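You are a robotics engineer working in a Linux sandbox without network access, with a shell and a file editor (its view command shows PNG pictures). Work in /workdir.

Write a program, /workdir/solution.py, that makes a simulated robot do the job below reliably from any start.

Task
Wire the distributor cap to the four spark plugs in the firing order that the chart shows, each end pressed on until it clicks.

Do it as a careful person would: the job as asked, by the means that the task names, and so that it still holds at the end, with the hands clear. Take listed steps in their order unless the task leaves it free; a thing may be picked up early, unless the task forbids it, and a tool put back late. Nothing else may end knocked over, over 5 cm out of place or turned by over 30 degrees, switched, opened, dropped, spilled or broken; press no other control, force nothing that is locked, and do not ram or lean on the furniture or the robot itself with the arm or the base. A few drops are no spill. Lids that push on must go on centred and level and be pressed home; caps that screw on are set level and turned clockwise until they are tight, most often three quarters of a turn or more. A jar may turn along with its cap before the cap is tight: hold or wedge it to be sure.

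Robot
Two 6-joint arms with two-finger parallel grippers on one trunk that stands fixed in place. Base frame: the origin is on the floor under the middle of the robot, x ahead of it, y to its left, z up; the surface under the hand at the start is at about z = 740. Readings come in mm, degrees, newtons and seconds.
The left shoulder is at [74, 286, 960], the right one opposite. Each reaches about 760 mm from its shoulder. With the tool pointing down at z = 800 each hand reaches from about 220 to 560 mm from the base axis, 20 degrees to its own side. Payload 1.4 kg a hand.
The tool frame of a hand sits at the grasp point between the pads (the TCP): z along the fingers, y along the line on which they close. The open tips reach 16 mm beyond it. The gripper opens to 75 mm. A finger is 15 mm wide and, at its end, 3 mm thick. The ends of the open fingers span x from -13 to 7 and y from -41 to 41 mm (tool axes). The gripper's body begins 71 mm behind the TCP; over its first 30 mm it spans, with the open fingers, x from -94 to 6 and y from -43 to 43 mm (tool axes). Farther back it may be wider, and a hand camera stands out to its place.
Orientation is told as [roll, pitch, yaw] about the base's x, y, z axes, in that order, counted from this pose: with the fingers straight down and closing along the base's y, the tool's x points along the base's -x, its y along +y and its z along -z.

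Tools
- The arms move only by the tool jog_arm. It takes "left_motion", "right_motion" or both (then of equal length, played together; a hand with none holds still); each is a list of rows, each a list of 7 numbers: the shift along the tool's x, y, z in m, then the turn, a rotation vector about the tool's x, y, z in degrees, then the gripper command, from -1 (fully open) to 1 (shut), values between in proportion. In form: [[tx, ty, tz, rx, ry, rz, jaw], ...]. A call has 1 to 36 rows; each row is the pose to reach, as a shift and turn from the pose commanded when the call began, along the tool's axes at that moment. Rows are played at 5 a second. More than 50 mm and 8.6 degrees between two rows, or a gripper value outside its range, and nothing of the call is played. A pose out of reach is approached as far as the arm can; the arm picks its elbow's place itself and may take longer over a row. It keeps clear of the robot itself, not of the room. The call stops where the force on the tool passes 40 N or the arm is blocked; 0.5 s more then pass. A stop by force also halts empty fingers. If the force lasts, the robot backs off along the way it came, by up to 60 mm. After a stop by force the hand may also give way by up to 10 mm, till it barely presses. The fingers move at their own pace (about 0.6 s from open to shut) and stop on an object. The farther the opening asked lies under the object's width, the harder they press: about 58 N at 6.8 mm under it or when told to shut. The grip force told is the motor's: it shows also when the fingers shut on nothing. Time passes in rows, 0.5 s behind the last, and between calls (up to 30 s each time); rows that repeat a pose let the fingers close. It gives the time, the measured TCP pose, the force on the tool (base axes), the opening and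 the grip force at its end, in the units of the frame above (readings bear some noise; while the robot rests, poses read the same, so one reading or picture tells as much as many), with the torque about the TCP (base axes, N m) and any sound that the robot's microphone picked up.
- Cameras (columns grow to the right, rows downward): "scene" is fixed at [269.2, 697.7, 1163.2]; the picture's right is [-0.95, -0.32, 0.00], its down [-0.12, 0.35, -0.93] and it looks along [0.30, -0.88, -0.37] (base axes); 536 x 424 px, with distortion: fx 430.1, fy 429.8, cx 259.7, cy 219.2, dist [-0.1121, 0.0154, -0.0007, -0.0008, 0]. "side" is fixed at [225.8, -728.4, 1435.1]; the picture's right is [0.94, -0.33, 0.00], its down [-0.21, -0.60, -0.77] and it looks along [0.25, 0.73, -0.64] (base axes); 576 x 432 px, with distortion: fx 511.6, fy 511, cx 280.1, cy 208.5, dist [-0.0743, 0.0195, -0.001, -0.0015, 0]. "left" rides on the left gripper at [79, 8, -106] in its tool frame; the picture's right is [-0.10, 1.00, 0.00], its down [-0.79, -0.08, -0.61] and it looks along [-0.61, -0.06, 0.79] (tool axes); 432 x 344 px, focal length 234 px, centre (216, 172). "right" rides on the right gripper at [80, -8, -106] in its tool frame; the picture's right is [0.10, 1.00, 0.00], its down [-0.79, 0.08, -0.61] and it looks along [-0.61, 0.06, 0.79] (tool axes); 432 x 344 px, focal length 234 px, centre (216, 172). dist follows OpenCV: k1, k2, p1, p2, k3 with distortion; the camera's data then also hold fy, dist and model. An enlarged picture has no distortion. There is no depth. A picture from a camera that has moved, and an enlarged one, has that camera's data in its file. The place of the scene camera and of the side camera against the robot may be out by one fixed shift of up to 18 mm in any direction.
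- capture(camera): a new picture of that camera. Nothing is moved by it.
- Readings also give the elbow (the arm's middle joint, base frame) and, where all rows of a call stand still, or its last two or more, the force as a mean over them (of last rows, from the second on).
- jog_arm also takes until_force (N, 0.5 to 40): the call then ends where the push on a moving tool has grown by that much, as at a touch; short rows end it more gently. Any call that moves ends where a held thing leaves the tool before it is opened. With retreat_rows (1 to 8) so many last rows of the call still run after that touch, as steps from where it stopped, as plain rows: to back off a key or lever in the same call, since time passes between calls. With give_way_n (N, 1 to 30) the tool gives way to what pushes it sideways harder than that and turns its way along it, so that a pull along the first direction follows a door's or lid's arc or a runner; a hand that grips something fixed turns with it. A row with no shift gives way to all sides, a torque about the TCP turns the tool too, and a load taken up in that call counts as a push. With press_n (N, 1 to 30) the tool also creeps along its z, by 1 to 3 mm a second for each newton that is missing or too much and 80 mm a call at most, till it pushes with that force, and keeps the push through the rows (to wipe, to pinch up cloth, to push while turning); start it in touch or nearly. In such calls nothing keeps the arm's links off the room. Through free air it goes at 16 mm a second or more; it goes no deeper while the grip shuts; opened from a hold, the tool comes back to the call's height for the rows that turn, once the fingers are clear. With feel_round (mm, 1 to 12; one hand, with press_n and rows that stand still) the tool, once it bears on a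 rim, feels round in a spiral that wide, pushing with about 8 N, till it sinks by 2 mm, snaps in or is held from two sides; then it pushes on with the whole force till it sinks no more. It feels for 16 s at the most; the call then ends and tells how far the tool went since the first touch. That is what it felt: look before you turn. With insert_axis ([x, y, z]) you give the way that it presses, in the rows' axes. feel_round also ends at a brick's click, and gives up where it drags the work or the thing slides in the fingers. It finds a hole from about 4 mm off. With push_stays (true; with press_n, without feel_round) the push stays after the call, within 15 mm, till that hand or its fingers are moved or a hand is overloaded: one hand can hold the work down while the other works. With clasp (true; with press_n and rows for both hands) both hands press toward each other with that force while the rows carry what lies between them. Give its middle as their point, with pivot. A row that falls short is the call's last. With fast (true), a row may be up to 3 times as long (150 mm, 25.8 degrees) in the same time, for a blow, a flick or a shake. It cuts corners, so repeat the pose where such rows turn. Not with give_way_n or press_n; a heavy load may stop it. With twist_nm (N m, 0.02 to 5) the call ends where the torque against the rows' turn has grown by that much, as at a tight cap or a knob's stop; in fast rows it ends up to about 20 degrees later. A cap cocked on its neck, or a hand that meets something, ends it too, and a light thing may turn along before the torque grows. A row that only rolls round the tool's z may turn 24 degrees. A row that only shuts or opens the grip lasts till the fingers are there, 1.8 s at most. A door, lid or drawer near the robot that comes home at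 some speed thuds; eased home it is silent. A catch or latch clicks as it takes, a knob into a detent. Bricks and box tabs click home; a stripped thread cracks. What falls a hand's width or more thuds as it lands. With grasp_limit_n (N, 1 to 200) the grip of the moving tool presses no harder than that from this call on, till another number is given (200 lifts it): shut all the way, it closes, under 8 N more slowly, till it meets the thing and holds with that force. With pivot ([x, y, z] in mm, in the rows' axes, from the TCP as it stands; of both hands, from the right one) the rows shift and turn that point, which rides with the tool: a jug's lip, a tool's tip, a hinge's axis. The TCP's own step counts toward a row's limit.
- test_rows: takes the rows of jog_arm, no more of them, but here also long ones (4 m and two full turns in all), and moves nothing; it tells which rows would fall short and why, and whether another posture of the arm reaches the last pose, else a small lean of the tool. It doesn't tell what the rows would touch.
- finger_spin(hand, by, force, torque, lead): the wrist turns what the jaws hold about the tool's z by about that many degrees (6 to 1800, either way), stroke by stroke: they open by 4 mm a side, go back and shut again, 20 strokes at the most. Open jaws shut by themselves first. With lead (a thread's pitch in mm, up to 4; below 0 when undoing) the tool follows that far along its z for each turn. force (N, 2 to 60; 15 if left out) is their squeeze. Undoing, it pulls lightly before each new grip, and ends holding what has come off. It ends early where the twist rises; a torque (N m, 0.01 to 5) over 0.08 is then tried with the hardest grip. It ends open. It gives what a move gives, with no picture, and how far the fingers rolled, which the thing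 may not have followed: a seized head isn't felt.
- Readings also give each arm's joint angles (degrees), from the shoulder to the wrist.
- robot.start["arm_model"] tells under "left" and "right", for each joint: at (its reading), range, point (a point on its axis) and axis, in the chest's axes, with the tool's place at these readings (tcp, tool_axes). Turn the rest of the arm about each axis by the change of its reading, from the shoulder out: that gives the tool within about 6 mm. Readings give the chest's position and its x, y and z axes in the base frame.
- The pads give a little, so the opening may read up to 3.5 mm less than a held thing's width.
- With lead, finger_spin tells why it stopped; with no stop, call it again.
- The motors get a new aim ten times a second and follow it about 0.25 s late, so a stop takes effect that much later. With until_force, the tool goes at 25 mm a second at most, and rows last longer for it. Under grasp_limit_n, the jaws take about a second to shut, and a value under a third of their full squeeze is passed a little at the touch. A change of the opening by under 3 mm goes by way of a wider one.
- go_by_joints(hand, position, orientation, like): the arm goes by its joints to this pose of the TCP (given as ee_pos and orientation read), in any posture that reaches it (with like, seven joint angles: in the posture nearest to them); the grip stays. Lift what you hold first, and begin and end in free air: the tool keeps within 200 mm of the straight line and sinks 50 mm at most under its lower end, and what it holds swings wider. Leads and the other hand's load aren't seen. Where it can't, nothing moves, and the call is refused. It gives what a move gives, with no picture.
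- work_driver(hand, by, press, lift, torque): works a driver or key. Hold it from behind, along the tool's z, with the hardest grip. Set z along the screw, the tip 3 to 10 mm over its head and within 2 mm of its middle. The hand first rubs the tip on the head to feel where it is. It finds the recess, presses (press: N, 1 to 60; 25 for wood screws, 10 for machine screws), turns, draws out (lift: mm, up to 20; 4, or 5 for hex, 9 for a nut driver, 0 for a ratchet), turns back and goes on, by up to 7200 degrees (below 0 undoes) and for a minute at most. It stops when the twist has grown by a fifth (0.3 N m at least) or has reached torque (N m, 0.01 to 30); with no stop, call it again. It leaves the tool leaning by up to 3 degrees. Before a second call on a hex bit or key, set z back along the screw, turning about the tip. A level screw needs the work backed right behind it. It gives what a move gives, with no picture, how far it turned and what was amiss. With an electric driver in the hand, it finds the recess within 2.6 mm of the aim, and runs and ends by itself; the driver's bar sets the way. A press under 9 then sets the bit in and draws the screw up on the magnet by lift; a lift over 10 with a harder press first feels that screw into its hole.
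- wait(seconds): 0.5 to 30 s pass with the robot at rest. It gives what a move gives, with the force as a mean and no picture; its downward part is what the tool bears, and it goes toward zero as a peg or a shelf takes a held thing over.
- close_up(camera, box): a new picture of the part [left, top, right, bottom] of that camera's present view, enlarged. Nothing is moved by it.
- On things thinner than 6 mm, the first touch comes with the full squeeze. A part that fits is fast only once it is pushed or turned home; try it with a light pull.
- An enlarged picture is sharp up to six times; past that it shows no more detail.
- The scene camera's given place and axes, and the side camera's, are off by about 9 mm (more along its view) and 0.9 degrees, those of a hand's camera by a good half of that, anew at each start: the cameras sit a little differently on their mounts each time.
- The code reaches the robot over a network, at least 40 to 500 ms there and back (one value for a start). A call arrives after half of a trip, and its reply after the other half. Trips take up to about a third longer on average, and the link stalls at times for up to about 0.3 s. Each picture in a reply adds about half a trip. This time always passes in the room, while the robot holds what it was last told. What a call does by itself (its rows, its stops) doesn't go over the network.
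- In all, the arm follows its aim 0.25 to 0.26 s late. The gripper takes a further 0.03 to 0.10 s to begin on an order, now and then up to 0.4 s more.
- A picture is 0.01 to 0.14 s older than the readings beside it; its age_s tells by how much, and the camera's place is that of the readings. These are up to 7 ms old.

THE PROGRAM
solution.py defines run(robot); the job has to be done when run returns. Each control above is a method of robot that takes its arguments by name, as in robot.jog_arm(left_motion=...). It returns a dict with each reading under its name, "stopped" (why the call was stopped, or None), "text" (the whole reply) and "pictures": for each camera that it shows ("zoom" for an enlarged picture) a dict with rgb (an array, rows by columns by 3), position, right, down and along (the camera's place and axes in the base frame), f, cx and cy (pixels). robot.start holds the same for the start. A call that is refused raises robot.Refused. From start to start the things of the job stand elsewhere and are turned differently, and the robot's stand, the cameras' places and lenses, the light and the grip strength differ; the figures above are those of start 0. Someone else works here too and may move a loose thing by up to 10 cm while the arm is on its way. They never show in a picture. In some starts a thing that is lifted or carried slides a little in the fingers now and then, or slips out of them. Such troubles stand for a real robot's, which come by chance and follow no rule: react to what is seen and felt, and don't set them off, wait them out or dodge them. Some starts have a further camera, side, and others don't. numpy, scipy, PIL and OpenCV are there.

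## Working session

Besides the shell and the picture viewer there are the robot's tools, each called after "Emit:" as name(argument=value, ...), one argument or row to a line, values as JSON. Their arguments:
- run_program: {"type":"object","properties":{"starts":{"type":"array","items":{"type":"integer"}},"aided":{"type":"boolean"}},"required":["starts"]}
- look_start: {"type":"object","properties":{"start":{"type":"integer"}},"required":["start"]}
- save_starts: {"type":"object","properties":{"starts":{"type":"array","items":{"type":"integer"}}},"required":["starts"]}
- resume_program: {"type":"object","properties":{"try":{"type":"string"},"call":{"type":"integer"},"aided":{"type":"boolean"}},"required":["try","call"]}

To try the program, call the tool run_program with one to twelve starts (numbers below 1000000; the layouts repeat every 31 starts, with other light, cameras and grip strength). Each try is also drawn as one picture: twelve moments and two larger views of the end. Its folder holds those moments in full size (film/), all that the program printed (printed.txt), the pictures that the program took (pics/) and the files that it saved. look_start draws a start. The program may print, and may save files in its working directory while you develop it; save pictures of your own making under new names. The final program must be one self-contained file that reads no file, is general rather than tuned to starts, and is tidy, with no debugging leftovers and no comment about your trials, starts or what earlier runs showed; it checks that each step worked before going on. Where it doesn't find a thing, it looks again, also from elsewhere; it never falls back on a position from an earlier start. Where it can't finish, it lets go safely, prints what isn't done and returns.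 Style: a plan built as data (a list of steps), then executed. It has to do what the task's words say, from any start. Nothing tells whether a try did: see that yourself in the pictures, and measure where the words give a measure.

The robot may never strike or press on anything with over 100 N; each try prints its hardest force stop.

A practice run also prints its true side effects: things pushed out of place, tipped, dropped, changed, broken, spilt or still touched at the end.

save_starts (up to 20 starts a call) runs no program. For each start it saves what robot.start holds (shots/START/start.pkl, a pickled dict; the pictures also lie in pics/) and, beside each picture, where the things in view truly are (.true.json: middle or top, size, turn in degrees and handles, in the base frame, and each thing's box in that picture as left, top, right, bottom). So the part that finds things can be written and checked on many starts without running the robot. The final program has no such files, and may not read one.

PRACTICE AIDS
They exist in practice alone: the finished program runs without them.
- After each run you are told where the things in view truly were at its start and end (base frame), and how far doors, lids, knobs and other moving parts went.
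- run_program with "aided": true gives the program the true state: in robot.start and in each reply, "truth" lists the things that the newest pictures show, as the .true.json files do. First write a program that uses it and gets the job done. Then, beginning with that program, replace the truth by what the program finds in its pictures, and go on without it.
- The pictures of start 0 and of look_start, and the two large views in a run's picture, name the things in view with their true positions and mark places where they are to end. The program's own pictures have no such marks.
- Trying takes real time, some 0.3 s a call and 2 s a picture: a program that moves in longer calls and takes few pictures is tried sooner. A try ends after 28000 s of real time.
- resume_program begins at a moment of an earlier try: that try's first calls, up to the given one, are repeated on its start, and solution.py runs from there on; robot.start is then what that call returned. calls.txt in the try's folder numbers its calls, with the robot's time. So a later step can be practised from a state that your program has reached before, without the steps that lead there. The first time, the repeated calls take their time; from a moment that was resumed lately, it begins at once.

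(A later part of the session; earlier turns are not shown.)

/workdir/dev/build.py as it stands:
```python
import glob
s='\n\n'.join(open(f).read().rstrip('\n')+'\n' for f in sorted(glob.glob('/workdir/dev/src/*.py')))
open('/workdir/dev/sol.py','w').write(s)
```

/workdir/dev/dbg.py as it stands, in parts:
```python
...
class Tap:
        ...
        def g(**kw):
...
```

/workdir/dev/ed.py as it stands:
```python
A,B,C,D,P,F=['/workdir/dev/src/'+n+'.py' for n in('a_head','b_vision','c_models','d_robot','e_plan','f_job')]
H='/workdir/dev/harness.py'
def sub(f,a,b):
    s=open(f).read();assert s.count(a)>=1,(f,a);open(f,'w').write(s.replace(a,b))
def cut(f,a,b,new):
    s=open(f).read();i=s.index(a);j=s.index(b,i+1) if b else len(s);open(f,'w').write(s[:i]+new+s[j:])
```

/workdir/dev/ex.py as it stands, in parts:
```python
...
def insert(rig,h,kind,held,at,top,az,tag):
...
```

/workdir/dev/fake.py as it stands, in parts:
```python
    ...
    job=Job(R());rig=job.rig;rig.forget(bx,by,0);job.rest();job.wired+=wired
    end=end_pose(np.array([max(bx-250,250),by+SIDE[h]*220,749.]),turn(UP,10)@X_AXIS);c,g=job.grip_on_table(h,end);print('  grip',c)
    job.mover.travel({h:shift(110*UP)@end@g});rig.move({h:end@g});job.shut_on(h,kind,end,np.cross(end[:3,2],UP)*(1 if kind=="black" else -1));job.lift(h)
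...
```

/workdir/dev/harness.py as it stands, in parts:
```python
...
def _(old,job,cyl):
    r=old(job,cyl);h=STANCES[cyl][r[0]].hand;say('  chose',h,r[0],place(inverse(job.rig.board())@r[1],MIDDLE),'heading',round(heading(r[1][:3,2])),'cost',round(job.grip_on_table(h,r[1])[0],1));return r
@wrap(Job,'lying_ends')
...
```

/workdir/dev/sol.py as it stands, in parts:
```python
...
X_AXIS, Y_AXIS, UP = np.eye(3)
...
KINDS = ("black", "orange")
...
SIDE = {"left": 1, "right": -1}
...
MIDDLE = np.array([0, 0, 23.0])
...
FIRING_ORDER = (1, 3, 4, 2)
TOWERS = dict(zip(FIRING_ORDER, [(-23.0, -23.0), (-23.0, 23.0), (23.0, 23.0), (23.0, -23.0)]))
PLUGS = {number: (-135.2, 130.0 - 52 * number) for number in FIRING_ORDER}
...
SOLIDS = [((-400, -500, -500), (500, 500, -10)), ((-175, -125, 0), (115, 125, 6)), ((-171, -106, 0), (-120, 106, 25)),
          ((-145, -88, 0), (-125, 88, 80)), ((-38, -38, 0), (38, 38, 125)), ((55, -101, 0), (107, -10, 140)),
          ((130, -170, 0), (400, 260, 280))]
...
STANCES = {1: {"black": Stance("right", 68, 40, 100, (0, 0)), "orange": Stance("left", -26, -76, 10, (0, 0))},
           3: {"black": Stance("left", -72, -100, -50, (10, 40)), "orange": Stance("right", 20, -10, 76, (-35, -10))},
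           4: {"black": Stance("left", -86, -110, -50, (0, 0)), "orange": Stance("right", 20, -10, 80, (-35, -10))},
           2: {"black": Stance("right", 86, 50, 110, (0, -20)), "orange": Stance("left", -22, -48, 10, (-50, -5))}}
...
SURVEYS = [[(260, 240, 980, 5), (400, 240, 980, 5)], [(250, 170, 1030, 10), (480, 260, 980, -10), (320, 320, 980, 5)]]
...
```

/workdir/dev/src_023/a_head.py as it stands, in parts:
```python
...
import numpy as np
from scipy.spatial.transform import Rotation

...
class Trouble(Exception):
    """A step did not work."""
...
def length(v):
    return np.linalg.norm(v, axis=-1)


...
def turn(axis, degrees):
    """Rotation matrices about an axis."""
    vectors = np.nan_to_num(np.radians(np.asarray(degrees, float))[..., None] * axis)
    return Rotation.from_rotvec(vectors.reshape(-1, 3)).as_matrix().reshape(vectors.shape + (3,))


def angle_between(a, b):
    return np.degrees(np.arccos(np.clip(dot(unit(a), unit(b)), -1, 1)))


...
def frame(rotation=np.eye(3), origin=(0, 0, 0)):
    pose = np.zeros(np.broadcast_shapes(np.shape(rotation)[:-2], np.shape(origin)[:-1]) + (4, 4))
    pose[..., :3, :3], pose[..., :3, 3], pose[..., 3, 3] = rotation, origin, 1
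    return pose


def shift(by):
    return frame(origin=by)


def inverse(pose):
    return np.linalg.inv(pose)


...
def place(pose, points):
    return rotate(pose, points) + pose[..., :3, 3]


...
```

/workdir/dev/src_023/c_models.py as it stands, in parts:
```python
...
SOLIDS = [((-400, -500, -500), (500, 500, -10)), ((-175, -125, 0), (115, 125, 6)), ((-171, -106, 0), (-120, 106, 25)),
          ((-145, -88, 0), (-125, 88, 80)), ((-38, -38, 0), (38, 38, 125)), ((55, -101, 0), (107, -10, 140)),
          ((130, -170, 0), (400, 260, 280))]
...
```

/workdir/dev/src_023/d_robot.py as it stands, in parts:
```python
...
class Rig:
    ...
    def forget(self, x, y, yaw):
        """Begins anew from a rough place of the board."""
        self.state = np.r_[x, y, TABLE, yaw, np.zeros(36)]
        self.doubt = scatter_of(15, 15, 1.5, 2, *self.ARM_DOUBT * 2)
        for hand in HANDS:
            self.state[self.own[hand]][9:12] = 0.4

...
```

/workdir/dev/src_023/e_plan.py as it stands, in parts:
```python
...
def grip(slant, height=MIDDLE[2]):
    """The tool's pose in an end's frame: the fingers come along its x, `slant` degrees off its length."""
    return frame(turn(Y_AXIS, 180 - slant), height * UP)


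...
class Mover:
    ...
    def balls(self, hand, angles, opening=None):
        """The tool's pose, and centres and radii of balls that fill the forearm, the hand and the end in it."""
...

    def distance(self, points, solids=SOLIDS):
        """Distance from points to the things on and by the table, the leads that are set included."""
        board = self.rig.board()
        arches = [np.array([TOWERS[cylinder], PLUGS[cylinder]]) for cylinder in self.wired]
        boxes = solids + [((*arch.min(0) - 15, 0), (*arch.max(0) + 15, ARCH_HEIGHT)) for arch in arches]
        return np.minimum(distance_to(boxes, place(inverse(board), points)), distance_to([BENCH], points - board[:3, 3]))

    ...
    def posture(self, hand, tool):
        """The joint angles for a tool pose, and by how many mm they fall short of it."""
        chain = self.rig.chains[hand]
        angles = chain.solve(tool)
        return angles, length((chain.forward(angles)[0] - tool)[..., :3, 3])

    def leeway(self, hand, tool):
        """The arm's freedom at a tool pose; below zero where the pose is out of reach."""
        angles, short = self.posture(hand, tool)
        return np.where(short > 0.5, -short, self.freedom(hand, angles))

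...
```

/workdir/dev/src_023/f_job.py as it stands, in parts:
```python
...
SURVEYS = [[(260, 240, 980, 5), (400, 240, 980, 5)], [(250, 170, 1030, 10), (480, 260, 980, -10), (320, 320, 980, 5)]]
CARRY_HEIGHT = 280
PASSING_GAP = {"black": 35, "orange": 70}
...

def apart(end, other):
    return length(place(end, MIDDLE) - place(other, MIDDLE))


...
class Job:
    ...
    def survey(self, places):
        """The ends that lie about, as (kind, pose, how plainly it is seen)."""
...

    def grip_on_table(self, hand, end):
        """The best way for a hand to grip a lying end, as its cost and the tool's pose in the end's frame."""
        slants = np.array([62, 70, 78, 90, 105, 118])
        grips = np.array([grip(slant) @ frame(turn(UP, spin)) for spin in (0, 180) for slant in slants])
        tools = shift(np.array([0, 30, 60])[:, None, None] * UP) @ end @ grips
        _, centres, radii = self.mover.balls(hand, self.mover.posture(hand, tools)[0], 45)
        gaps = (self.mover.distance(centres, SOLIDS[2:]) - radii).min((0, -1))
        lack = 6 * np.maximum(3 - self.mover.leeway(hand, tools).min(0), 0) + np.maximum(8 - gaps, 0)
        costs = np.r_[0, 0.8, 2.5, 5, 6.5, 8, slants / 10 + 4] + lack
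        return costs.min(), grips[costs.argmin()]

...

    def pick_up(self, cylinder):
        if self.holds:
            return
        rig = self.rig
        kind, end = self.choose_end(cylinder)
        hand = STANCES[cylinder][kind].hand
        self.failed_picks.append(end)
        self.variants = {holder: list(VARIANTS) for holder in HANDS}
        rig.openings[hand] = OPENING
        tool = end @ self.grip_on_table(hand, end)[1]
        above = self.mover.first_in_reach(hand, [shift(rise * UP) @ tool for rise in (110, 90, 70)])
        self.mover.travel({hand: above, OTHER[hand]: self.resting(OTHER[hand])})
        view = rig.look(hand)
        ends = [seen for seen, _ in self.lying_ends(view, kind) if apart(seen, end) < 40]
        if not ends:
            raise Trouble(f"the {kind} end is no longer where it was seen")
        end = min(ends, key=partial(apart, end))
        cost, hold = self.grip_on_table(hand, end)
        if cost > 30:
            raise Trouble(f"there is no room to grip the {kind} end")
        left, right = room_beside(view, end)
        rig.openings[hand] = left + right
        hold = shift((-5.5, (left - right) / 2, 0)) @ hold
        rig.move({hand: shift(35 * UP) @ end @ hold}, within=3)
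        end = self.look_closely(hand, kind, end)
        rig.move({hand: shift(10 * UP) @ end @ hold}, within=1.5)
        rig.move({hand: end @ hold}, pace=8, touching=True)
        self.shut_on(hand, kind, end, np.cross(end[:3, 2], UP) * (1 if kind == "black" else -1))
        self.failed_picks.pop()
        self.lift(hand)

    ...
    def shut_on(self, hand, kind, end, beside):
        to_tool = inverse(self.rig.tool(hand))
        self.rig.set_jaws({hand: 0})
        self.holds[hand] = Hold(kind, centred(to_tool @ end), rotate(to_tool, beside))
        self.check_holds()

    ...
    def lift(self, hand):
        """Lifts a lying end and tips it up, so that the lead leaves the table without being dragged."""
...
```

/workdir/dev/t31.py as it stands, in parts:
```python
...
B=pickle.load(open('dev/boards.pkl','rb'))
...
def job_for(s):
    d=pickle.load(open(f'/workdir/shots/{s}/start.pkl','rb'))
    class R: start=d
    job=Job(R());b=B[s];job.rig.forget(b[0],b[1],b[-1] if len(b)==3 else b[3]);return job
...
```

```bash
cd /workdir && export OMP_NUM_THREADS=1 && python3 - <<'E'
import sys;sys.path.insert(0,'dev')
from ed import *
sub(A,"from scipy.spatial.transform import Rotation","from scipy.optimize import linear_sum_assignment\nfrom scipy.spatial.transform import Rotation")
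sub(C,"((-145, -88, 0), (-125, 88, 80))","((-141, -84, 0), (-129, 84, 80))")
sub(P,'''    def distance(self, points, solids=SOLIDS):
        """Distance from points to the things on and by the table, the leads that are set included."""
        board = self.rig.board()
        arches = [np.array([TOWERS[cylinder], PLUGS[cylinder]]) for cylinder in self.wired]
''','''    def distance(self, points, solids=SOLIDS, wired=None):
        """Distance from points to the things on and by the table, the leads that are set included."""
        board = self.rig.board()
        arches = [np.array([TOWERS[cylinder], PLUGS[cylinder]]) for cylinder in (self.wired if wired is None else wired)]
''')
cut(F,"    def grip_on_table(","    def pick_up(",'''    def grip_on_table(self, cylinder, kind, end):
        """The best way to grip a lying end for a cylinder, as its cost and the tool's pose in the end's frame."""
        hand, slants = STANCES[cylinder][kind].hand, np.array(list(TABLE_SLANTS))
        grips = np.array([grip(slant) @ frame(turn(UP, spin)) for spin in (0, 180) for slant in slants])
        tools = shift(np.array([0, 30, 60])[:, None, None] * UP) @ shift(-5.5 * end[:3, 0]) @ end @ grips
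        _, centres, radii = self.mover.balls(hand, self.mover.posture(hand, tools)[0], 45)
        gaps = (self.mover.distance(centres, SOLIDS[2:], FIRING_ORDER[:FIRING_ORDER.index(cylinder)]) - radii).min((0, -1))
        lack = 4 * np.maximum(3 - self.mover.leeway(hand, tools).min(0), 0) + np.maximum(8 - gaps, 0)
        costs = np.r_[list(TABLE_SLANTS.values()), slants / 10 + 4] + lack
        return costs.min(), grips[costs.argmin()]

    def effort(self, cylinder, kind, end, support):
        """How hard it would be to lift a cylinder's lead by this end."""
        across = max(-SIDE[STANCES[cylinder][kind].hand] * place(inverse(self.rig.board()) @ end, MIDDLE)[1], 0)
        tried = sum(apart(end, other) < 25 for other in self.failed_picks)
        return self.grip_on_table(cylinder, kind, end)[0] + 3 * (kind == "black") + across / 20 + 4 * tried + 20 * max(0.7 - support, 0)

    def choose_end(self, cylinder):
        """The end to lift. The leads are dealt out to this cylinder and the later ones so that none is hard to pick up."""
        remaining, ends = FIRING_ORDER[FIRING_ORDER.index(cylinder):], []
        for places in SURVEYS:
            ends += self.survey(places)
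            if min([self.effort(cylinder, *seen) for seen in ends], default=np.inf) < 15:
                break
        efforts = np.array([[self.effort(number, *seen) for number in remaining] for seen in ends]).reshape(-1, len(remaining))
        if efforts[:, 0].min(initial=np.inf) > 60:
            raise Trouble("no loose lead was found within reach")
        between_legs = np.array([place(end, MIDDLE) + 23 * other_leg(kind, end) for kind, end, _ in ends])
        labels = (length(between_legs[:, None] - between_legs) < 30).argmax(1)
        leads = [np.flatnonzero(labels == label) for label in np.unique(labels)]
        costs = np.array([efforts[lead].min(0) for lead in leads])
        costs = np.c_[(costs[:, :1] + 8) ** 2 - 1e6, (np.minimum(costs[:, 1:], 50) + 8) ** 2]
        lead = leads[linear_sum_assignment(costs.T)[1][0]]
        return ends[lead[efforts[lead, 0].argmin()]][:2]

''')
sub(F,"tool = end @ self.grip_on_table(hand, end)[1]","tool = end @ self.grip_on_table(cylinder, kind, end)[1]")
sub(F,"cost, hold = self.grip_on_table(hand, end)\n        if cost > 30:","cost, hold = self.grip_on_table(cylinder, kind, end)\n        if cost > 35:")
sub(F,'''self.shut_on(hand, kind, end, np.cross(end[:3, 2], UP) * (1 if kind == "black" else -1))''',"self.shut_on(hand, kind, end, other_leg(kind, end))")
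sub(F,"def apart(",'''def other_leg(kind, end):
    """The way from a lying end to the other end of its lead."""
    return np.cross(end[:3, 2], UP) * (1 if kind == "black" else -1)


def apart(''')
sub(F,"CARRY_HEIGHT = 280","# The slants at which a lying end may be gripped, with their costs: from a steep one it has to be taken anew.\nTABLE_SLANTS = {62: 0, 70: 0.6, 78: 2.2, 84: 4.5, 90: 5, 93: 5.3, 97: 5.7, 105: 6.5, 118: 8}\nCARRY_HEIGHT = 280")
sub(H,"round(job.grip_on_table(h,r[1])[0],1)","round(job.grip_on_table(cyl,*r)[0],1)")
sub('dev/fake.py',"job.grip_on_table(h,end)","job.grip_on_table(cyl,kind,end)")
E
python3 dev/build.py
cat > dev/t32.py <<'E'
import sys;sys.path.insert(0,'/workdir/dev')
from t31 import *
for s in range(31):
    job=job_for(s);b=B[s];job.rig.forget(min((451.5,501.5,551.5),key=lambda x:abs(x-b[0])),-65 if b[1]>-110 else -165,0);L=leads(s);out=[]
    for c in FIRING_ORDER:
        job.survey=lambda p:[(k,l[k],1) for l in L for k in KINDS]
        k,e=job.choose_end(c);cost,g=job.grip_on_table(c,k,e)
        out.append(f"{c}:{STANCES[c][k].hand[0]}{k[0]} {place(inverse(job.rig.board())@e,MIDDLE)[:2].round().astype(int).tolist()} s{angle_between(g[:3,2],-UP):.0f}{'' if g[1,1]>0 else 'R'} c{cost:.0f}".ljust(30))
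        L=[l for l in L if l[k] is not e];job.wired.append(c)
    print(f'{s:2}',*out)
E
time python3 dev/t32.py
```

```text
 0 1:lo [-226, 235] s62 c0        3:ro [-222, -184] s62 c0       4:lb [-262, 164] s62 c0        2:rb [-61, -285] s84 c4       
 1 1:lo [-60, 250] s78 c2         3:ro [-233, -184] s62 c0       4:lb [-250, 152] s62 c0        2:rb [-144, -245] s62 c0      
 2 1:lo [-108, 240] s78 c2        3:ro [-238, -139] s70 c1       4:ro [-224, -297] s62 c0       2:lo [-120, 153] s78 c2       
 3 1:lo [-226, 221] s62 c0        3:ro [-234, -213] s62 c0       4:lb [-48, 230] s70 c1         2:rb [-222, -274] s62 c0      
 4 1:lo [-122, 280] s70 c1        3:ro [-128, -215] s70 c1       4:lb [-194, 211] s70 c1        2:rb [-212, -278] s62 c0      
 5 1:rb [-176, -251] s78 c2       3:ro [-244, -130] s70 c1       4:lb [-252, 302] s62 c0        2:lo [-122, 157] s78 c2       
 6 1:lo [-248, 148] s78 c2        3:ro [-75, -202] s70 c1        4:ro [-220, -317] s62 c0       2:lo [-36, 282] s78 c2        
 7 1:lo [-118, 184] s62 c0        3:ro [-119, -202] s62 c0       4:ro [-118, -305] s62 c0       2:lo [-222, 261] s62 c0       
 8 1:lo [-232, 102] s93 c5        3:ro [-188, -235] s62 c0       4:ro [-92, -217] s78 c2        2:lo [-174, 286] s70 c1       
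 9 1:lo [-66, 159] s70 c1         3:ro [-92, -215] s62 c0        4:ro [-135, -292] s62 c0       2:lo [-196, 274] s62 c0       
10 1:lo [-143, 173] s62 c0        3:ro [-252, -104] s70 c1       4:ro [-106, -298] s78 c2       2:lo [-98, 284] s78 c2        
11 1:lo [-140, 174] s62 c0        3:ro [-198, -207] s62 c0       4:lb [-242, 283] s62 c0        2:rb [-80, -242] s62 c0       
12 1:rb [-76, -276] s78 c2        3:ro [-226, -109] s97 c6       4:lb [-236, 160] s62 c0        2:lo [-218, 240] s62 c0       
13 1:lo [-220, 124] s90 c5        3:ro [-80, -297] s70 c1        4:ro [-220, -212] s62 c0       2:lo [-134, 283] s62 c0       
14 1:lo [-150, 159] s70 c1        3:ro [-160, -203] s62 c0       4:lb [-232, 179] s62 c0        2:rb [-40, -270] s70 c1       
15 1:rb [-172, -275] s93 c6       3:ro [-242, -151] s78 c4       4:lb [-176, 320] s62 c0        2:lo [-69, 180] s62 c0        
16 1:lo [-178, 176] s70 c1        3:ro [-230, -121] s70 c1       4:ro [-78, -277] s70 c1        2:lo [-262, 168] s70 c1       
17 1:rb [-172, -260] s62 c0       3:lb [-170, 309] s62 c0        4:ro [-212, -139] s93 c5       2:lo [-48, 186] s90 c5        
18 1:lo [-222, 187] s62 c0        3:ro [-222, -204] s62 c0       4:ro [-218, -304] s62 c0       2:lo [-38, 174] s93 c5        
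19 1:lo [-85, 269] s78 c2         3:lb [-52, 207] s78 c2         4:ro [-256, -151] s62 c0       2:rb [-242, -249] s62 c0      
20 1:lo [-66, 278] s70 c1         3:ro [-91, -278] s70 c1        4:lb [-212, 190] s62 c0        2:rb [-190, -261] s62 c0      
21 1:lo [-258, 200] s62 c0        3:ro [-184, -261] s62 c0       4:ro [-62, -217] s78 c2        2:lo [-150, 174] s70 c1       
22 1:lo [-152, 272] s62 c0        3:ro [-226, -80] s90 c11       4:ro [-180, -299] s62 c0       2:lo [-202, 150] s62 c0       
23 1:lo [-216, 91] s93 c9         3:ro [-254, -194] s62 c0       4:ro [-84, -310] s78 c2        2:lo [-148, 249] s62 c0       
24 1:lo [-234, 114] s90 c5        3:ro [-224, -226] s62 c0       4:ro [-34, -289] s84 c4        2:lo [-195, 259] s62 c0       
25 1:lo [-234, 163] s78 c2        3:ro [-216, -139] s93 c5       4:ro [-113, -265] s62 c0       2:lo [-97, 293] s70 c1        
26 1:lo [-234, 154] s70 c3        3:ro [-134, -280] s70 c1       4:ro [-90, -233] s78 c2        2:lo [-100, 167] s78 c2       
27 1:lo [-222, 134] s70 c1        3:ro [-154, -204] s70 c1       4:ro [-242, -260] s62 c0       2:lo [-132, 151] s84 c5       
28 1:lo [-183, 155] s62 c0        3:ro [-225, -134] s90 c5       4:ro [-178, -254] s62 c0       2:lo [-124, 245] s78 c2       
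29 1:lo [-214, 257] s62 c0        3:ro [-224, -127] s90 c9       4:lb [-224, 180] s70 c1        2:rb [-188, -221] s62 c0      
30 1:lo [-240, 59] s93 c5         3:ro [-260, -70] s84 c4        4:ro [-176, -281] s62 c0       2:lo [-132, 274] s70 c1       
real	0m20.962s
user	0m20.032s
sys	0m0.311s
```

Emit:
run_program(
  starts=[22,53,60,54,30,47,39,44,55,48,59,46],
  aided=true,
)

```text
start 22: the program ran to its end; ended at 503 s after 354 calls; force stops 0; side effects: none; picture: runs/024_start22/film.png
truly, at the start (base frame, mm): ignition lead middle [449.0, 232.0, 745.0]; black lead end middle [349.0, 255.0, 748.0], turned -89.0 degrees; orange lead end middle [350.0, 207.0, 749.0], turned -89.0 degrees; ignition lead middle [372.0, 156.0, 745.0]; black lead end middle [274.0, 126.0, 748.0], turned -59.0 degrees; orange lead end middle [299.0, 85.0, 749.0], turned -59.0 degrees; ignition lead middle [347.0, -166.0, 783.0]; black lead end middle [279.0, -98.0, 749.0], turned -95.0 degrees; orange lead end middle [275.0, -145.0, 749.0], turned -95.0 degrees; ignition lead middle [408.0, -309.0, 745.0]; black lead end middle [305.0, -319.0, 748.0], turned -71.0 degrees; orange lead end middle [321.0, -364.0, 749.0], turned -71.0 degrees
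truly, at the end (base frame, mm): ignition lead middle [441.0, -108.0, 939.0]; black lead end middle [524.0, -42.0, 883.0], turned -172.0 degrees; orange lead end middle [367.0, -143.0, 824.0], turned -103.0 degrees; ignition lead middle [436.0, -65.0, 943.0]; black lead end middle [525.0, -88.0, 883.0], turned -146.0 degrees; orange lead end middle [367.0, -39.0, 824.0], turned -110.0 degrees; ignition lead middle [389.0, -59.0, 905.0]; black lead end middle [478.0, -88.0, 883.0], turned -129.0 degrees; orange lead end middle [369.0, 12.0, 824.0], turned -72.0 degrees; ignition lead middle [416.0, -83.0, 943.0]; black lead end middle [478.0, -42.0, 883.0], turned -89.0 degrees; orange lead end middle [368.0, -91.0, 824.0], turned -39.0 degrees
pick_up 1: the arm would meet the other arm
share 1: the hanging black end was not seen
share 1: there is no room to take the hanging end
share 1: the orange end is not seen well from close by
pick_up 4: stopped in row 5 (left hand): the held thing left the tool; the commanded pose is now the measured one
pick_up 4: stopped in row 5 (left hand): the held thing left the tool; the commanded pose is now the measured one
All four leads are on.

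start 53: the program ran to its end; ended at 900 s after 587 calls; force stops 0; side effects: none; picture: runs/024_start53/film.png
truly, at the start (base frame, mm): ignition lead middle [449.0, 232.0, 745.0]; black lead end middle [349.0, 255.0, 748.0], turned -89.0 degrees; orange lead end middle [350.0, 207.0, 749.0], turned -89.0 degrees; ignition lead middle [372.0, 156.0, 745.0]; black lead end middle [274.0, 126.0, 748.0], turned -59.0 degrees; orange lead end middle [299.0, 85.0, 749.0], turned -59.0 degrees; ignition lead middle [347.0, -166.0, 783.0]; black lead end middle [279.0, -98.0, 749.0], turned -95.0 degrees; orange lead end middle [275.0, -145.0, 749.0], turned -95.0 degrees; ignition lead middle [408.0, -309.0, 745.0]; black lead end middle [305.0, -319.0, 748.0], turned -71.0 degrees; orange lead end middle [321.0, -364.0, 749.0], turned -71.0 degrees
truly, at the end (base frame, mm): ignition lead middle [449.0, 232.0, 745.0]; black lead end middle [349.0, 255.0, 748.0], turned -89.0 degrees; orange lead end middle [350.0, 207.0, 749.0], turned -90.0 degrees; ignition lead middle [405.0, -39.0, 942.0]; black lead end middle [478.0, -88.0, 883.0], turned -175.0 degrees; orange lead end middle [367.0, 12.0, 824.0], turned -132.0 degrees; ignition lead middle [347.0, -166.0, 783.0]; black lead end middle [279.0, -98.0, 749.0], turned -95.0 degrees; orange lead end middle [275.0, -145.0, 749.0], turned -95.0 degrees; ignition lead middle [430.0, -281.0, 745.0]; black lead end middle [346.0, -215.0, 749.0], turned -112.0 degrees; orange lead end middle [322.0, -294.0, 749.0], turned -98.0 degrees
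line_up 3 black: the board was not recognised from close by
line_up 3 black: the board was not recognised from close by
line_up 3 black: the board was not recognised from close by
press 3 black: the black end did not click
line_up 3 black: the board was not recognised from close by
line_up 3 black: the board was not recognised from close by
press 3 black: the black end did not click
enter 3 black: the black end did not find its post
line_up 3 black: the board was not recognised from close by
enter 3 black: the black end did not find its post
enter 3 black: the black end did not find its post
enter 3 black: the black end did not find its post
enter 3 black: the black end did not find its post
enter 3 black: the black end did not find its post
enter 3 black: the black end did not find its post
enter 3 black: the black end did not find its post
Not wired: cylinder 3, 4, 2

start 60: the program ran to its end; ended at 155 s after 120 calls; force stops 2, the hardest at 40 N; side effects: ig lead b is still touched; picture: runs/024_start60/film.png
truly, at the start (base frame, mm): ignition lead middle [389.0, 82.0, 745.0]; black lead end middle [303.0, 138.0, 748.0], turned -109.0 degrees; orange lead end middle [287.0, 92.0, 749.0], turned -109.0 degrees; ignition lead middle [374.0, -11.0, 745.0]; black lead end middle [278.0, 15.0, 748.0], turned -98.0 degrees; orange lead end middle [271.0, -32.0, 749.0], turned -98.0 degrees; ignition lead middle [364.0, -298.0, 754.0]; black lead end middle [274.0, -244.0, 749.0], turned -87.0 degrees; orange lead end middle [277.0, -292.0, 749.0], turned -88.0 degrees; ignition lead middle [416.0, -383.0, 745.0]; black lead end middle [313.0, -386.0, 748.0], turned -75.0 degrees; orange lead end middle [326.0, -432.0, 749.0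], turned -75.0 degrees
truly, at the end (base frame, mm): ignition lead middle [389.0, 82.0, 745.0]; black lead end middle [303.0, 138.0, 748.0], turned -109.0 degrees; orange lead end middle [287.0, 92.0, 749.0], turned -109.0 degrees; ignition lead middle [420.0, -129.0, 944.0]; black lead end middle [479.0, -188.0, 883.0], turned -169.0 degrees; orange lead end middle [368.0, -87.0, 824.0], turned 177.0 degrees; ignition lead middle [356.0, -307.0, 755.0]; black lead end middle [277.0, -240.0, 750.0], turned -98.0 degrees; orange lead end middle [275.0, -276.0, 749.0], turned -104.0 degrees; ignition lead middle [416.0, -383.0, 745.0]; black lead end middle [313.0, -386.0, 748.0], turned -75.0 degrees; orange lead end middle [326.0, -432.0, 749.0], turned -75.0 degrees
pick_up 3: stopped in row 2 (right hand): the force on the tool passed its limit at 40 N (the readings are from after the stop); the commanded pose is now the measured one
~~~~~~~~~~~~~~~~^^^^^^^^^^^^^^^^^^^^^^^^^^^^^^^^^^^^^^^^^^^^^^^^^^
  File "/workdir/dev/harness.py", line 14, in <lambda>
    setattr(obj,name,lambda *a,**k:f(old,*a,**k))
                                   ~^^^^^^^^^^^^
  File "/workdir/dev/harness.py", line 110, in _
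    try: r=old(job,*a)
           ~~~^^^^^^^^
  File "/workdir/dev/sol.py", line 1218, in pick_up
    self.shut_on(hand, kind, end, other_leg(kind, end))
    ~~~~~~~~~~~~^^^^^^^^^^^^^^^^^^^^^^^^^^^^^^^^^^^^^^^
  File "/workdir/dev/harness.py", line 14, in <lambda>
    setattr(obj,name,lambda *a,**k:f(old,*a,**k))
                                   ~^^^^^^^^^^^^
  File "/workdir/dev/harness.py", line 104, in _
    finally: say('  width',job.rig.width(hand),'slant',round(angle_between(job.holds[hand].end[:3,2],-UP)))
                                                                           ~~~~~~~~~^^^^^^
KeyError: 'right'

start 54: the program ran to its end; ended at 467 s after 311 calls; force stops 0; side effects: none; picture: runs/024_start54/film.png
truly, at the start (base frame, mm): ignition lead middle [434.0, 147.0, 745.0]; black lead end middle [333.0, 127.0, 748.0], turned -65.0 degrees; orange lead end middle [354.0, 84.0, 749.0], turned -66.0 degrees; ignition lead middle [377.0, -29.0, 760.0]; black lead end middle [288.0, -26.0, 749.0], turned -92.0 degrees; orange lead end middle [286.0, -74.0, 749.0], turned -91.0 degrees; ignition lead middle [349.0, -377.0, 745.0]; black lead end middle [269.0, -317.0, 748.0], turned -117.0 degrees; orange lead end middle [247.0, -359.0, 749.0], turned -118.0 degrees; ignition lead middle [516.0, -447.0, 745.0]; black lead end middle [415.0, -427.0, 748.0], turned -87.0 degrees; orange lead end middle [417.0, -475.0, 749.0], turned -88.0 degrees
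truly, at the end (base frame, mm): ignition lead middle [434.0, -167.0, 943.0]; black lead end middle [524.0, -188.0, 883.0], turned -153.0 degrees; orange lead end middle [368.0, -139.0, 824.0], turned -111.0 degrees; ignition lead middle [459.0, -111.0, 903.0]; black lead end middle [479.0, -187.0, 883.0], turned -158.0 degrees; orange lead end middle [368.0, -87.0, 824.0], turned 161.0 degrees; ignition lead middle [415.0, -182.0, 942.0]; black lead end middle [477.0, -142.0, 883.0], turned -87.0 degrees; orange lead end middle [368.0, -191.0, 824.0], turned -42.0 degrees; ignition lead middle [442.0, -205.0, 938.0]; black lead end middle [524.0, -143.0, 883.0], turned -107.0 degrees; orange lead end middle [368.0, -243.0, 824.0], turned -45.0 degrees
enter 3 black: the black end did not find its post
All four leads are on.

start 30: the program ran to its end; ended at 1443 s after 1051 calls; force stops 0; side effects: none; picture: runs/024_start30/film.png
truly, at the start (base frame, mm): ignition lead middle [521.0, 224.0, 745.0]; black lead end middle [424.0, 257.0, 748.0], turned -95.0 degrees; orange lead end middle [420.0, 209.0, 749.0], turned -95.0 degrees; ignition lead middle [387.0, 68.0, 752.0]; black lead end middle [295.0, 40.0, 749.0], turned -69.0 degrees; orange lead end middle [312.0, -6.0, 749.0], turned -69.0 degrees; ignition lead middle [367.0, -177.0, 751.0]; black lead end middle [307.0, -90.0, 748.0], turned -110.0 degrees; orange lead end middle [291.0, -135.0, 749.0], turned -109.0 degrees; ignition lead middle [444.0, -271.0, 745.0]; black lead end middle [348.0, -307.0, 748.0], turned -56.0 degrees; orange lead end middle [375.0, -346.0, 749.0], turned -56.0 degrees
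truly, at the end (base frame, mm): ignition lead middle [523.0, 225.0, 745.0]; black lead end middle [427.0, 268.0, 749.0], turned -100.0 degrees; orange lead end middle [420.0, 209.0, 749.0], turned -96.0 degrees; ignition lead middle [500.0, -56.0, 960.0]; black lead end middle [528.0, -87.0, 883.0], turned 172.0 degrees; orange lead end middle [496.0, -70.0, 849.0], turned 169.0 degrees; ignition lead middle [411.0, 201.0, 758.0]; black lead end middle [318.0, 158.0, 748.0], turned 78.0 degrees; orange lead end middle [326.0, 196.0, 749.0], turned 84.0 degrees; ignition lead middle [444.0, -271.0, 745.0]; black lead end middle [348.0, -307.0, 748.0], turned -56.0 degrees; orange lead end middle [375.0, -346.0, 749.0], turned -56.0 degrees
enter 1 orange: the orange end did not find its post
enter 1 orange: the orange end did not find its post
line_up 1 orange: the orange end sits badly in the left hand
enter 1 orange: the orange end did not find its post
enter 1 orange: the orange end did not find its post
enter 1 orange: the orange end did not find its post
share 3: the black end is not seen well from close by
share 3: the black end is not seen well from close by
enter 3 black: the black end did not find its post
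enter 3 black: the black end did not find its post
carry 3: stopped in row 1 (left hand): the held thing left the tool; the commanded pose is now the measured one
enter 3 black: the black end did not find its post
enter 3 black: the black end did not find its post
enter 3 black: the black end did not find its post
enter 3 black: the black end did not find its post
enter 3 black: the black end did not find its post
enter 3 black: the black end did not find its post
enter 3 black: the black end did not find its post
line_up 3 orange: the orange end sits badly in the right hand
enter 3 black: the black end did not find its post
enter 3 black: the black end did not find its post
enter 3 black: the black end did not find its post
Not wired: cylinder 3, 4, 2

start 47: the program ran to its end; ended at 399 s after 274 calls; force stops 0; side effects: none; picture: runs/024_start47/film.png
truly, at the start (base frame, mm): ignition lead middle [339.0, 121.0, 756.0]; black lead end middle [242.0, 151.0, 748.0], turned -92.0 degrees; orange lead end middle [240.0, 103.0, 749.0], turned -94.0 degrees; ignition lead middle [428.0, 97.0, 745.0]; black lead end middle [349.0, 152.0, 748.0], turned -122.0 degrees; orange lead end middle [324.0, 111.0, 749.0], turned -122.0 degrees; ignition lead middle [361.0, -210.0, 754.0]; black lead end middle [283.0, -140.0, 749.0], turned -106.0 degrees; orange lead end middle [271.0, -186.0, 749.0], turned -105.0 degrees; ignition lead middle [519.0, -304.0, 745.0]; black lead end middle [417.0, -294.0, 748.0], turned -82.0 degrees; orange lead end middle [424.0, -342.0, 749.0], turned -82.0 degrees
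truly, at the end (base frame, mm): ignition lead middle [433.0, -61.0, 942.0]; black lead end middle [524.0, -88.0, 883.0], turned -149.0 degrees; orange lead end middle [367.0, -39.0, 824.0], turned -115.0 degrees; ignition lead middle [416.0, -28.0, 943.0]; black lead end middle [478.0, -87.0, 883.0], turned -163.0 degrees; orange lead end middle [367.0, 12.0, 824.0], turned -129.0 degrees; ignition lead middle [443.0, -116.0, 927.0]; black lead end middle [525.0, -42.0, 883.0], turned -93.0 degrees; orange lead end middle [367.0, -143.0, 824.0], turned -20.0 degrees; ignition lead middle [422.0, -84.0, 944.0]; black lead end middle [479.0, -42.0, 883.0], turned -93.0 degrees; orange lead end middle [367.0, -91.0, 824.0], turned -53.0 degrees
All four leads are on.

start 39: the program ran to its end; ended at 499 s after 283 calls; force stops 0; side effects: none; picture: runs/024_start39/film.png
truly, at the start (base frame, mm): ignition lead middle [480.0, 133.0, 745.0]; black lead end middle [384.0, 169.0, 748.0], turned -97.0 degrees; orange lead end middle [378.0, 121.0, 749.0], turned -97.0 degrees; ignition lead middle [420.0, -35.0, 751.0]; black lead end middle [322.0, -15.0, 749.0], turned -94.0 degrees; orange lead end middle [319.0, -63.0, 749.0], turned -93.0 degrees; ignition lead middle [562.0, -389.0, 745.0]; black lead end middle [473.0, -337.0, 748.0], turned -107.0 degrees; orange lead end middle [460.0, -382.0, 749.0], turned -107.0 degrees; ignition lead middle [439.0, -331.0, 753.0]; black lead end middle [342.0, -358.0, 749.0], turned -62.0 degrees; orange lead end middle [364.0, -400.0, 749.0], turned -62.0 degrees
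truly, at the end (base frame, mm): ignition lead middle [482.0, -166.0, 943.0]; black lead end middle [574.0, -188.0, 883.0], turned -158.0 degrees; orange lead end middle [418.0, -140.0, 824.0], turned -114.0 degrees; ignition lead middle [462.0, -126.0, 942.0]; black lead end middle [528.0, -188.0, 883.0], turned -163.0 degrees; orange lead end middle [417.0, -87.0, 824.0], turned 163.0 degrees; ignition lead middle [489.0, -202.0, 939.0]; black lead end middle [574.0, -143.0, 883.0], turned -85.0 degrees; orange lead end middle [418.0, -243.0, 824.0], turned -72.0 degrees; ignition lead middle [465.0, -177.0, 942.0]; black lead end middle [529.0, -142.0, 883.0], turned -102.0 degrees; orange lead end middle [417.0, -191.0, 824.0], turned -61.0 degrees
line_up 4 orange: the orange end sits badly in the right hand
All four leads are on.

start 44: the program ran to its end; ended at 561 s after 397 calls; force stops 0; side effects: none; picture: runs/024_start44/film.png
truly, at the start (base frame, mm): ignition lead middle [436.0, 295.0, 743.0]; black lead end middle [340.0, 257.0, 749.0], turned -54.0 degrees; orange lead end middle [368.0, 218.0, 749.0], turned -55.0 degrees; ignition lead middle [385.0, 63.0, 750.0]; black lead end middle [303.0, 102.0, 749.0], turned -116.0 degrees; orange lead end middle [281.0, 59.0, 749.0], turned -115.0 degrees; ignition lead middle [388.0, -277.0, 745.0]; black lead end middle [305.0, -235.0, 748.0], turned -119.0 degrees; orange lead end middle [282.0, -277.0, 749.0], turned -118.0 degrees; ignition lead middle [516.0, -322.0, 745.0]; black lead end middle [413.0, -315.0, 748.0], turned -80.0 degrees; orange lead end middle [421.0, -362.0, 749.0], turned -81.0 degrees
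truly, at the end (base frame, mm): ignition lead middle [438.0, -70.0, 943.0]; black lead end middle [525.0, -88.0, 883.0], turned -154.0 degrees; orange lead end middle [368.0, -39.0, 824.0], turned -117.0 degrees; ignition lead middle [425.0, -20.0, 937.0]; black lead end middle [478.0, -87.0, 883.0], turned -164.0 degrees; orange lead end middle [367.0, 13.0, 824.0], turned 177.0 degrees; ignition lead middle [436.0, -90.0, 937.0]; black lead end middle [524.0, -43.0, 883.0], turned -29.0 degrees; orange lead end middle [369.0, -143.0, 824.0], turned -40.0 degrees; ignition lead middle [429.0, -91.0, 939.0]; black lead end middle [479.0, -42.0, 883.0], turned -88.0 degrees; orange lead end middle [368.0, -91.0, 824.0], turned -42.0 degrees
pick_up 4: stopped in row 1 (right hand): the held thing left the tool; the commanded pose is now the measured one
share 4: the left hand does not hold the black end
enter 2 orange: the orange end did not find its post
enter 2 orange: the orange end did not find its post
All four leads are on.

start 55: the program ran to its end; ended at 465 s after 292 calls; force stops 0; side effects: none; picture: runs/024_start55/film.png
truly, at the start (base frame, mm): ignition lead middle [424.0, 272.0, 745.0]; black lead end middle [328.0, 233.0, 748.0], turned -54.0 degrees; orange lead end middle [357.0, 194.0, 749.0], turned -54.0 degrees; ignition lead middle [413.0, 55.0, 770.0]; black lead end middle [329.0, 101.0, 750.0], turned -108.0 degrees; orange lead end middle [317.0, 49.0, 749.0], turned -109.0 degrees; ignition lead middle [428.0, -313.0, 745.0]; black lead end middle [348.0, -248.0, 748.0], turned -115.0 degrees; orange lead end middle [327.0, -291.0, 749.0], turned -116.0 degrees; ignition lead middle [596.0, -286.0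, 745.0]; black lead end middle [495.0, -308.0, 750.0], turned -63.0 degrees; orange lead end middle [518.0, -354.0, 749.0], turned -63.0 degrees
truly, at the end (base frame, mm): ignition lead middle [486.0, -99.0, 940.0]; black lead end middle [574.0, -43.0, 883.0], turned -148.0 degrees; orange lead end middle [418.0, -142.0, 824.0], turned -125.0 degrees; ignition lead middle [487.0, 0.0, 916.0]; black lead end middle [528.0, -87.0, 883.0], turned -159.0 degrees; orange lead end middle [417.0, 13.0, 824.0], turned 150.0 degrees; ignition lead middle [467.0, -85.0, 944.0]; black lead end middle [528.0, -42.0, 883.0], turned -96.0 degrees; orange lead end middle [417.0, -91.0, 824.0], turned -68.0 degrees; ignition lead middle [490.0, -54.0, 941.0]; black lead end middle [574.0, -88.0, 883.0], turned 70.0 degrees; orange lead end middle [418.0, -39.0, 824.0], turned 35.0 degrees
enter 2 black: the black end sits badly in the right hand
All four leads are on.

start 48: the program ran to its end; ended at 536 s after 329 calls; force stops 0; side effects: none; picture: runs/024_start48/film.png
truly, at the start (base frame, mm): ignition lead middle [484.0, 244.0, 745.0]; black lead end middle [381.0, 244.0, 748.0], turned -77.0 degrees; orange lead end middle [393.0, 198.0, 749.0], turned -77.0 degrees; ignition lead middle [600.0, 158.0, 745.0]; black lead end middle [497.0, 168.0, 748.0], turned -82.0 degrees; orange lead end middle [504.0, 121.0, 749.0], turned -82.0 degrees; ignition lead middle [417.0, -185.0, 758.0]; black lead end middle [316.0, -162.0, 749.0], turned -62.0 degrees; orange lead end middle [339.0, -204.0, 749.0], turned -62.0 degrees; ignition lead middle [475.0, -365.0, 745.0]; black lead end middle [380.0, -325.0, 748.0], turned -99.0 degrees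; orange lead end middle [372.0, -372.0, 749.0], turned -100.0 degrees
truly, at the end (base frame, mm): ignition lead middle [461.0, -80.0, 946.0]; black lead end middle [529.0, -42.0, 883.0], turned -163.0 degrees; orange lead end middle [417.0, -91.0, 824.0], turned -129.0 degrees; ignition lead middle [484.0, -60.0, 943.0]; black lead end middle [575.0, -88.0, 883.0], turned -152.0 degrees; orange lead end middle [417.0, -39.0, 824.0], turned 159.0 degrees; ignition lead middle [491.0, -122.0, 924.0]; black lead end middle [575.0, -42.0, 883.0], turned -131.0 degrees; orange lead end middle [418.0, -142.0, 824.0], turned -79.0 degrees; ignition lead middle [461.0, -23.0, 937.0]; black lead end middle [528.0, -88.0, 883.0], turned -23.0 degrees; orange lead end middle [418.0, 13.0, 824.0], turned 28.0 degrees
share 4: the black end is not seen well from close by
share 4: the hanging black end did not come between the fingers
share 4: there is no room to take the hanging end
All four leads are on.

start 59: the program ran to its end; ended at 445 s after 260 calls; force stops 0; side effects: none; picture: runs/024_start59/film.png
truly, at the start (base frame, mm): ignition lead middle [528.0, 194.0, 745.0]; black lead end middle [431.0, 228.0, 748.0], turned -96.0 degrees; orange lead end middle [427.0, 180.0, 749.0], turned -96.0 degrees; ignition lead middle [462.0, 133.0, 745.0]; black lead end middle [359.0, 137.0, 748.0], turned -79.0 degrees; orange lead end middle [369.0, 90.0, 749.0], turned -79.0 degrees; ignition lead middle [402.0, -142.0, 777.0]; black lead end middle [308.0, -155.0, 748.0], turned -67.0 degrees; orange lead end middle [326.0, -199.0, 749.0], turned -68.0 degrees; ignition lead middle [461.0, -266.0, 745.0]; black lead end middle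 [357.0, -267.0, 748.0], turned -75.0 degrees; orange lead end middle [373.0, -319.0, 749.0], turned -73.0 degrees
truly, at the end (base frame, mm): ignition lead middle [454.0, -41.0, 940.0]; black lead end middle [528.0, -88.0, 883.0], turned -169.0 degrees; orange lead end middle [418.0, 12.0, 824.0], turned -112.0 degrees; ignition lead middle [485.0, -69.0, 942.0]; black lead end middle [575.0, -88.0, 883.0], turned -148.0 degrees; orange lead end middle [418.0, -39.0, 824.0], turned -114.0 degrees; ignition lead middle [481.0, -87.0, 939.0]; black lead end middle [574.0, -42.0, 883.0], turned -124.0 degrees; orange lead end middle [419.0, -143.0, 824.0], turned -99.0 degrees; ignition lead middle [467.0, -86.0, 943.0]; black lead end middle [529.0, -42.0, 883.0], turned -106.0 degrees; orange lead end middle [418.0, -91.0, 824.0], turned -70.0 degrees
All four leads are on.

start 46: the program ran to its end; ended at 379 s after 276 calls; force stops 0; side effects: none; picture: runs/024_start46/film.png
truly, at the start (base frame, mm): ignition lead middle [346.0, 182.0, 753.0]; black lead end middle [275.0, 255.0, 749.0], turned -121.0 degrees; orange lead end middle [250.0, 214.0, 749.0], turned -122.0 degrees; ignition lead middle [451.0, 192.0, 745.0]; black lead end middle [355.0, 154.0, 748.0], turned -55.0 degrees; orange lead end middle [383.0, 115.0, 749.0], turned -55.0 degrees; ignition lead middle [301.0, -205.0, 748.0]; black lead end middle [201.0, -169.0, 748.0], turned -81.0 degrees; orange lead end middle [210.0, -216.0, 749.0], turned -80.0 degrees; ignition lead middle [357.0, -407.0, 745.0]; black lead end middle [279.0, -340.0, 749.0], turned -117.0 degrees; orange lead end middle [257.0, -384.0, 749.0], turned -117.0 degrees
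truly, at the end (base frame, mm): ignition lead middle [362.0, -23.0, 944.0]; black lead end middle [428.0, -87.0, 883.0], turned -172.0 degrees; orange lead end middle [319.0, 13.0, 824.0], turned -161.0 degrees; ignition lead middle [389.0, -108.0, 938.0]; black lead end middle [474.0, -42.0, 883.0], turned -177.0 degrees; orange lead end middle [317.0, -143.0, 824.0], turned -83.0 degrees; ignition lead middle [377.0, -104.0, 929.0]; black lead end middle [429.0, -42.0, 883.0], turned -90.0 degrees; orange lead end middle [317.0, -91.0, 824.0], turned -16.0 degrees; ignition lead middle [392.0, -54.0, 939.0]; black lead end middle [475.0, -88.0, 883.0], turned 59.0 degrees; orange lead end middle [318.0, -39.0, 824.0], turned 10.0 degrees
pick_up 4: stopped in row 1 (left hand): the held thing left the tool; the commanded pose is now the measured one
All four leads are on.
```

```bash
cd /workdir; grep -nE "sight|rough|board \[|TROUBLE|held|== (line|press|enter|carry)" runs/024_start53/notes.txt | sed -E 's/ +/ /g' | cut -c1-170 | head -90
```

```text
2:[2] rough [515. -50. 6.] 1.23
3:[3] sight left Fingers True 0.94 [ 4.1 -3.8 -11.8 0.7 0.2 -0.1]
4:[4] sight right Fingers True 0.95 [-1.2 4.7 2.1 -0.2 -0.5 -0.1]
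5:[7] sight right Shape True 0.42 [ 16.6 -12. -20.9 0.4 -2.6 0.7]
6:[9] sight right Shape True 0.57 [ 0.8 3.1 4.2 -0.4 -0.5 -0.5]
7:[11] sight right Shape True 0.69 [ 2. 2.9 3.6 -0.2 -1.7 -2. ]
8:[14] sight left Shape True 0.5 [ 6.4 0.2 12. 0.7 -1.4 2.2]
9:[16] sight left Shape True 0.45 [ 1.6 4.5 -1. -1. 0.6 0. ]
10:[18] sight left Shape True 0.52 [-0.6 -1.7 4.5 -0.1 -0.6 -0.9]
11:[19] board [499.6 -54.1 739.1 1.3]
42:[47] == carry (1,) t 78.1
43:[51] == line_up (1, 'black') t 86.9
44:[53] sight right Shape True 0.63 [ 0.9 -0.6 -1.3 0.1 0.1 -0.5]
46:[53] held [ 5.4 0.2 -3.8] slant 78 tip [-2.2 -1.8 26.1] true ([482.0, -88.0, 922.0], 1) bearing 68
47:[53] == line_up (1, 'orange') t 86.9
48:[55] sight left Shape True 0.34 [ 0.7 -2.6 4.4 0.5 -0.3 0.7]
50:[55] held [-5.4 -0.1 6. ] slant 63 tip [-4.1 -0.2 29.7] true ([357.0, 21.0, 875.0], 2) bearing -46
51:[55] == enter (1, 'black') t 86.9
52:[58] sight right Shape True 0.6 [ 2.7 0.9 -2.8 -0.1 -0. -0.9]
54:[58] held [ 5.4 0.2 -3.9] slant 78 tip [ 2.2 -3.2 6.4] true ([483.0, -87.0, 902.0], 3) bearing 68
57:[59] == enter (1, 'orange') t 96.5
58:[62] sight left Shape True 0.36 [ 0.2 -2. 3.4 0.4 -0.3 0.2]
60:[62] held [-5.5 -0.1 6.1] slant 63 tip [-1. -0.7 5.7] true ([360.0, 17.0, 851.0], 2) bearing -46
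63:[67] sight left Shape True 0.4 [-1.3 -1.5 2.6 0.2 -0.3 0.1]
65:[67] held [-5.5 -0.2 6.1] slant 63 tip [-0.6 2.2 5.9] true ([363.0, 18.0, 851.0], 3) bearing -46
68:[71] sight left Shape True 0.39 [-1. -1.2 2. 0. -0.3 0.1]
70:[71] held [-5.5 -0.1 6.1] slant 63 tip [ 2.4 -0.3 5.1] true ([363.0, 15.0, 850.0], 2) bearing -46
73:[72] == press (1, 'black') t 116.5
79:[74] == press (1, 'orange') t 120.4
118:[108] == carry (3,) t 183.1
120:[112] == line_up (3, 'black') t 192.7
121:[114] sight left Shape False 0.23 [-2.9 -2.4 -0.6 0.4 -0.1 -0.5]
122:[114] held [ 0.1 0. -2.5] slant 73 tip [-0.5 0.8 24.1] true ([475.0, -28.0, 924.0], 5) bearing -72
123:[114] TROUBLE line_up (3, 'black') the board was not recognised from close by
127:[118] == carry (3,) t 200.7
128:[122] == line_up (3, 'black') t 207.7
129:[124] sight left Shape False 0.24 [-2.8 -2.3 -0.4 0.3 -0.1 -0.5]
130:[124] held [ 0.1 0. -2.5] slant 73 tip [-0.2 1.5 23.8] true ([476.0, -28.0, 924.0], 5) bearing -72
131:[124] TROUBLE line_up (3, 'black') the board was not recognised from close by
135:[128] == carry (3,) t 215.9
136:[132] == line_up (3, 'black') t 222.7
137:[134] sight left Shape False 0.13 [-2.5 -3. -1.5 0.5 -0.1 -0.6]
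138:[134] held [ 0.1 0. -2.5] slant 73 tip [-0.7 1.4 23.8] true ([476.0, -28.0, 924.0], 5) bearing -72
139:[134] TROUBLE line_up (3, 'black') the board was not recognised from close by
143:[138] == carry (3,) t 230.8
144:[142] == line_up (3, 'black') t 237.6
145:[144] sight left Shape True 0.31 [-2.9 -2.1 -0.6 0.4 -0.1 -0.6]
147:[144] held [-0.6 -0. -2.5] slant 73 tip [ 0.3 5.8 29.8] true ([477.0, -28.0, 926.0], 6) bearing -72
148:[144] == line_up (3, 'orange') t 237.6
149:[146] sight right Shape True 0.65 [ 4.8 1.9 0.6 -0.3 -1.2 -0. ]
151:[146] held [-5.7 0.2 6.5] slant 62 tip [ 4.8 -3.1 27.4] true ([372.0, -90.0, 872.0], 2) bearing 48
152:[146] == enter (3, 'black') t 237.6
153:[149] sight left Shape False 0.24 [-1.5 -1.1 -0.2 0.2 -0.1 -0.2]
155:[149] held [-0.6 -0.1 -2.4] slant 73 tip [0.8 0.3 7.4] true ([474.0, -29.0, 902.0], 4) bearing -72
158:[150] == enter (3, 'orange') t 247.1
159:[153] sight right Shape True 0.6 [ 3.7 2. 1.2 -0.2 -0.6 0.1]
161:[153] held [-5.3 0.2 5.7] slant 62 tip [-1.8 -2.2 4.9] true ([368.0, -94.0, 849.0], 2) bearing 48
164:[154] == press (3, 'black') t 253.4
176:[163] TROUBLE press (3, 'black') the black end did not click
180:[170] == carry (3,) t 284.2
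181:[174] == line_up (3, 'black') t 291.2
182:[176] sight left Shape False 0.22 [-1.6 -0.4 0.2 0.1 -0.2 -0.2]
183:[176] held [-0.6 -0.1 -2.4] slant 73 tip [-0.5 1.5 24.1] true ([475.0, -29.0, 921.0], 4) bearing -72
184:[176] TROUBLE line_up (3, 'black') the board was not recognised from close by
188:[180] == carry (3,) t 299.5
189:[184] == line_up (3, 'black') t 306.2
190:[186] sight left Shape False 0.24 [-1.7 -1.2 -0.4 0.2 -0.2 -0.3]
191:[186] held [-0.6 -0.1 -2.4] slant 73 tip [ 2.3 2.5 27.5] true ([476.0, -31.0, 924.0], 5) bearing -72
192:[186] TROUBLE line_up (3, 'black') the board was not recognised from close by
196:[190] == carry (3,) t 314.2
197:[194] == line_up (3, 'black') t 321.0
198:[196] sight left Shape True 0.26 [-1.8 -0.4 0.3 0.1 -0.2 -0.2]
200:[196] held [-0.6 -0. -2.5] slant 73 tip [ 0.4 3.8 27.5] true ([475.0, -30.0, 923.0], 4) bearing -72
201:[196] == line_up (3, 'orange') t 321.0
202:[198] sight right Shape True 0.64 [ 2.4 0.8 -0.2 -0.1 -0.5 -0. ]
204:[198] held [-5.3 0.2 5.8] slant 62 tip [ 4.6 -3.6 29. ] true ([373.0, -90.0, 873.0], 1) bearing 46
205:[198] == enter (3, 'black') t 321.0
206:[201] sight left Shape True 0.3 [-1.3 -2.2 1.1 0.2 0. -0.2]
208:[201] held [-0.5 -0.1 -2.7] slant 73 tip [-2.2 0.7 7.6] true ([473.0, -30.0, 902.0], 4) bearing -72
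211:[202] == enter (3, 'orange') t 330.3
212:[205] sight right Shape True 0.59 [ 2.6 1.7 0.8 -0.1 -0.3 0.1]
214:[205] held [-5.2 0.2 5.6] slant 62 tip [-1.2 -0.6 4.3] true ([367.0, -92.0, 849.0], 1) bearing 46
217:[206] == press (3, 'black') t 336.6
229:[215] TROUBLE press (3, 'black') the black end did not click
233:[223] == carry (3,) t 369.9
234:[227] == line_up (3, 'black') t 377.3
235:[229] sight left Shape True 0.26 [-1. -0.7 -0.1 0.1 -0.1 -0.2]
237:[229] held [-0.6 -0.1 -2.5] slant 73 tip [ 0.4 2.6 27.4] true ([475.0, -31.0, 922.0], 4) bearing -72
238:[229] == line_up (3, 'orange') t 377.3
239:[231] sight right Shape True 0.62 [ 1. 1.2 0.1 -0.1 -0.5 -0.1]
```

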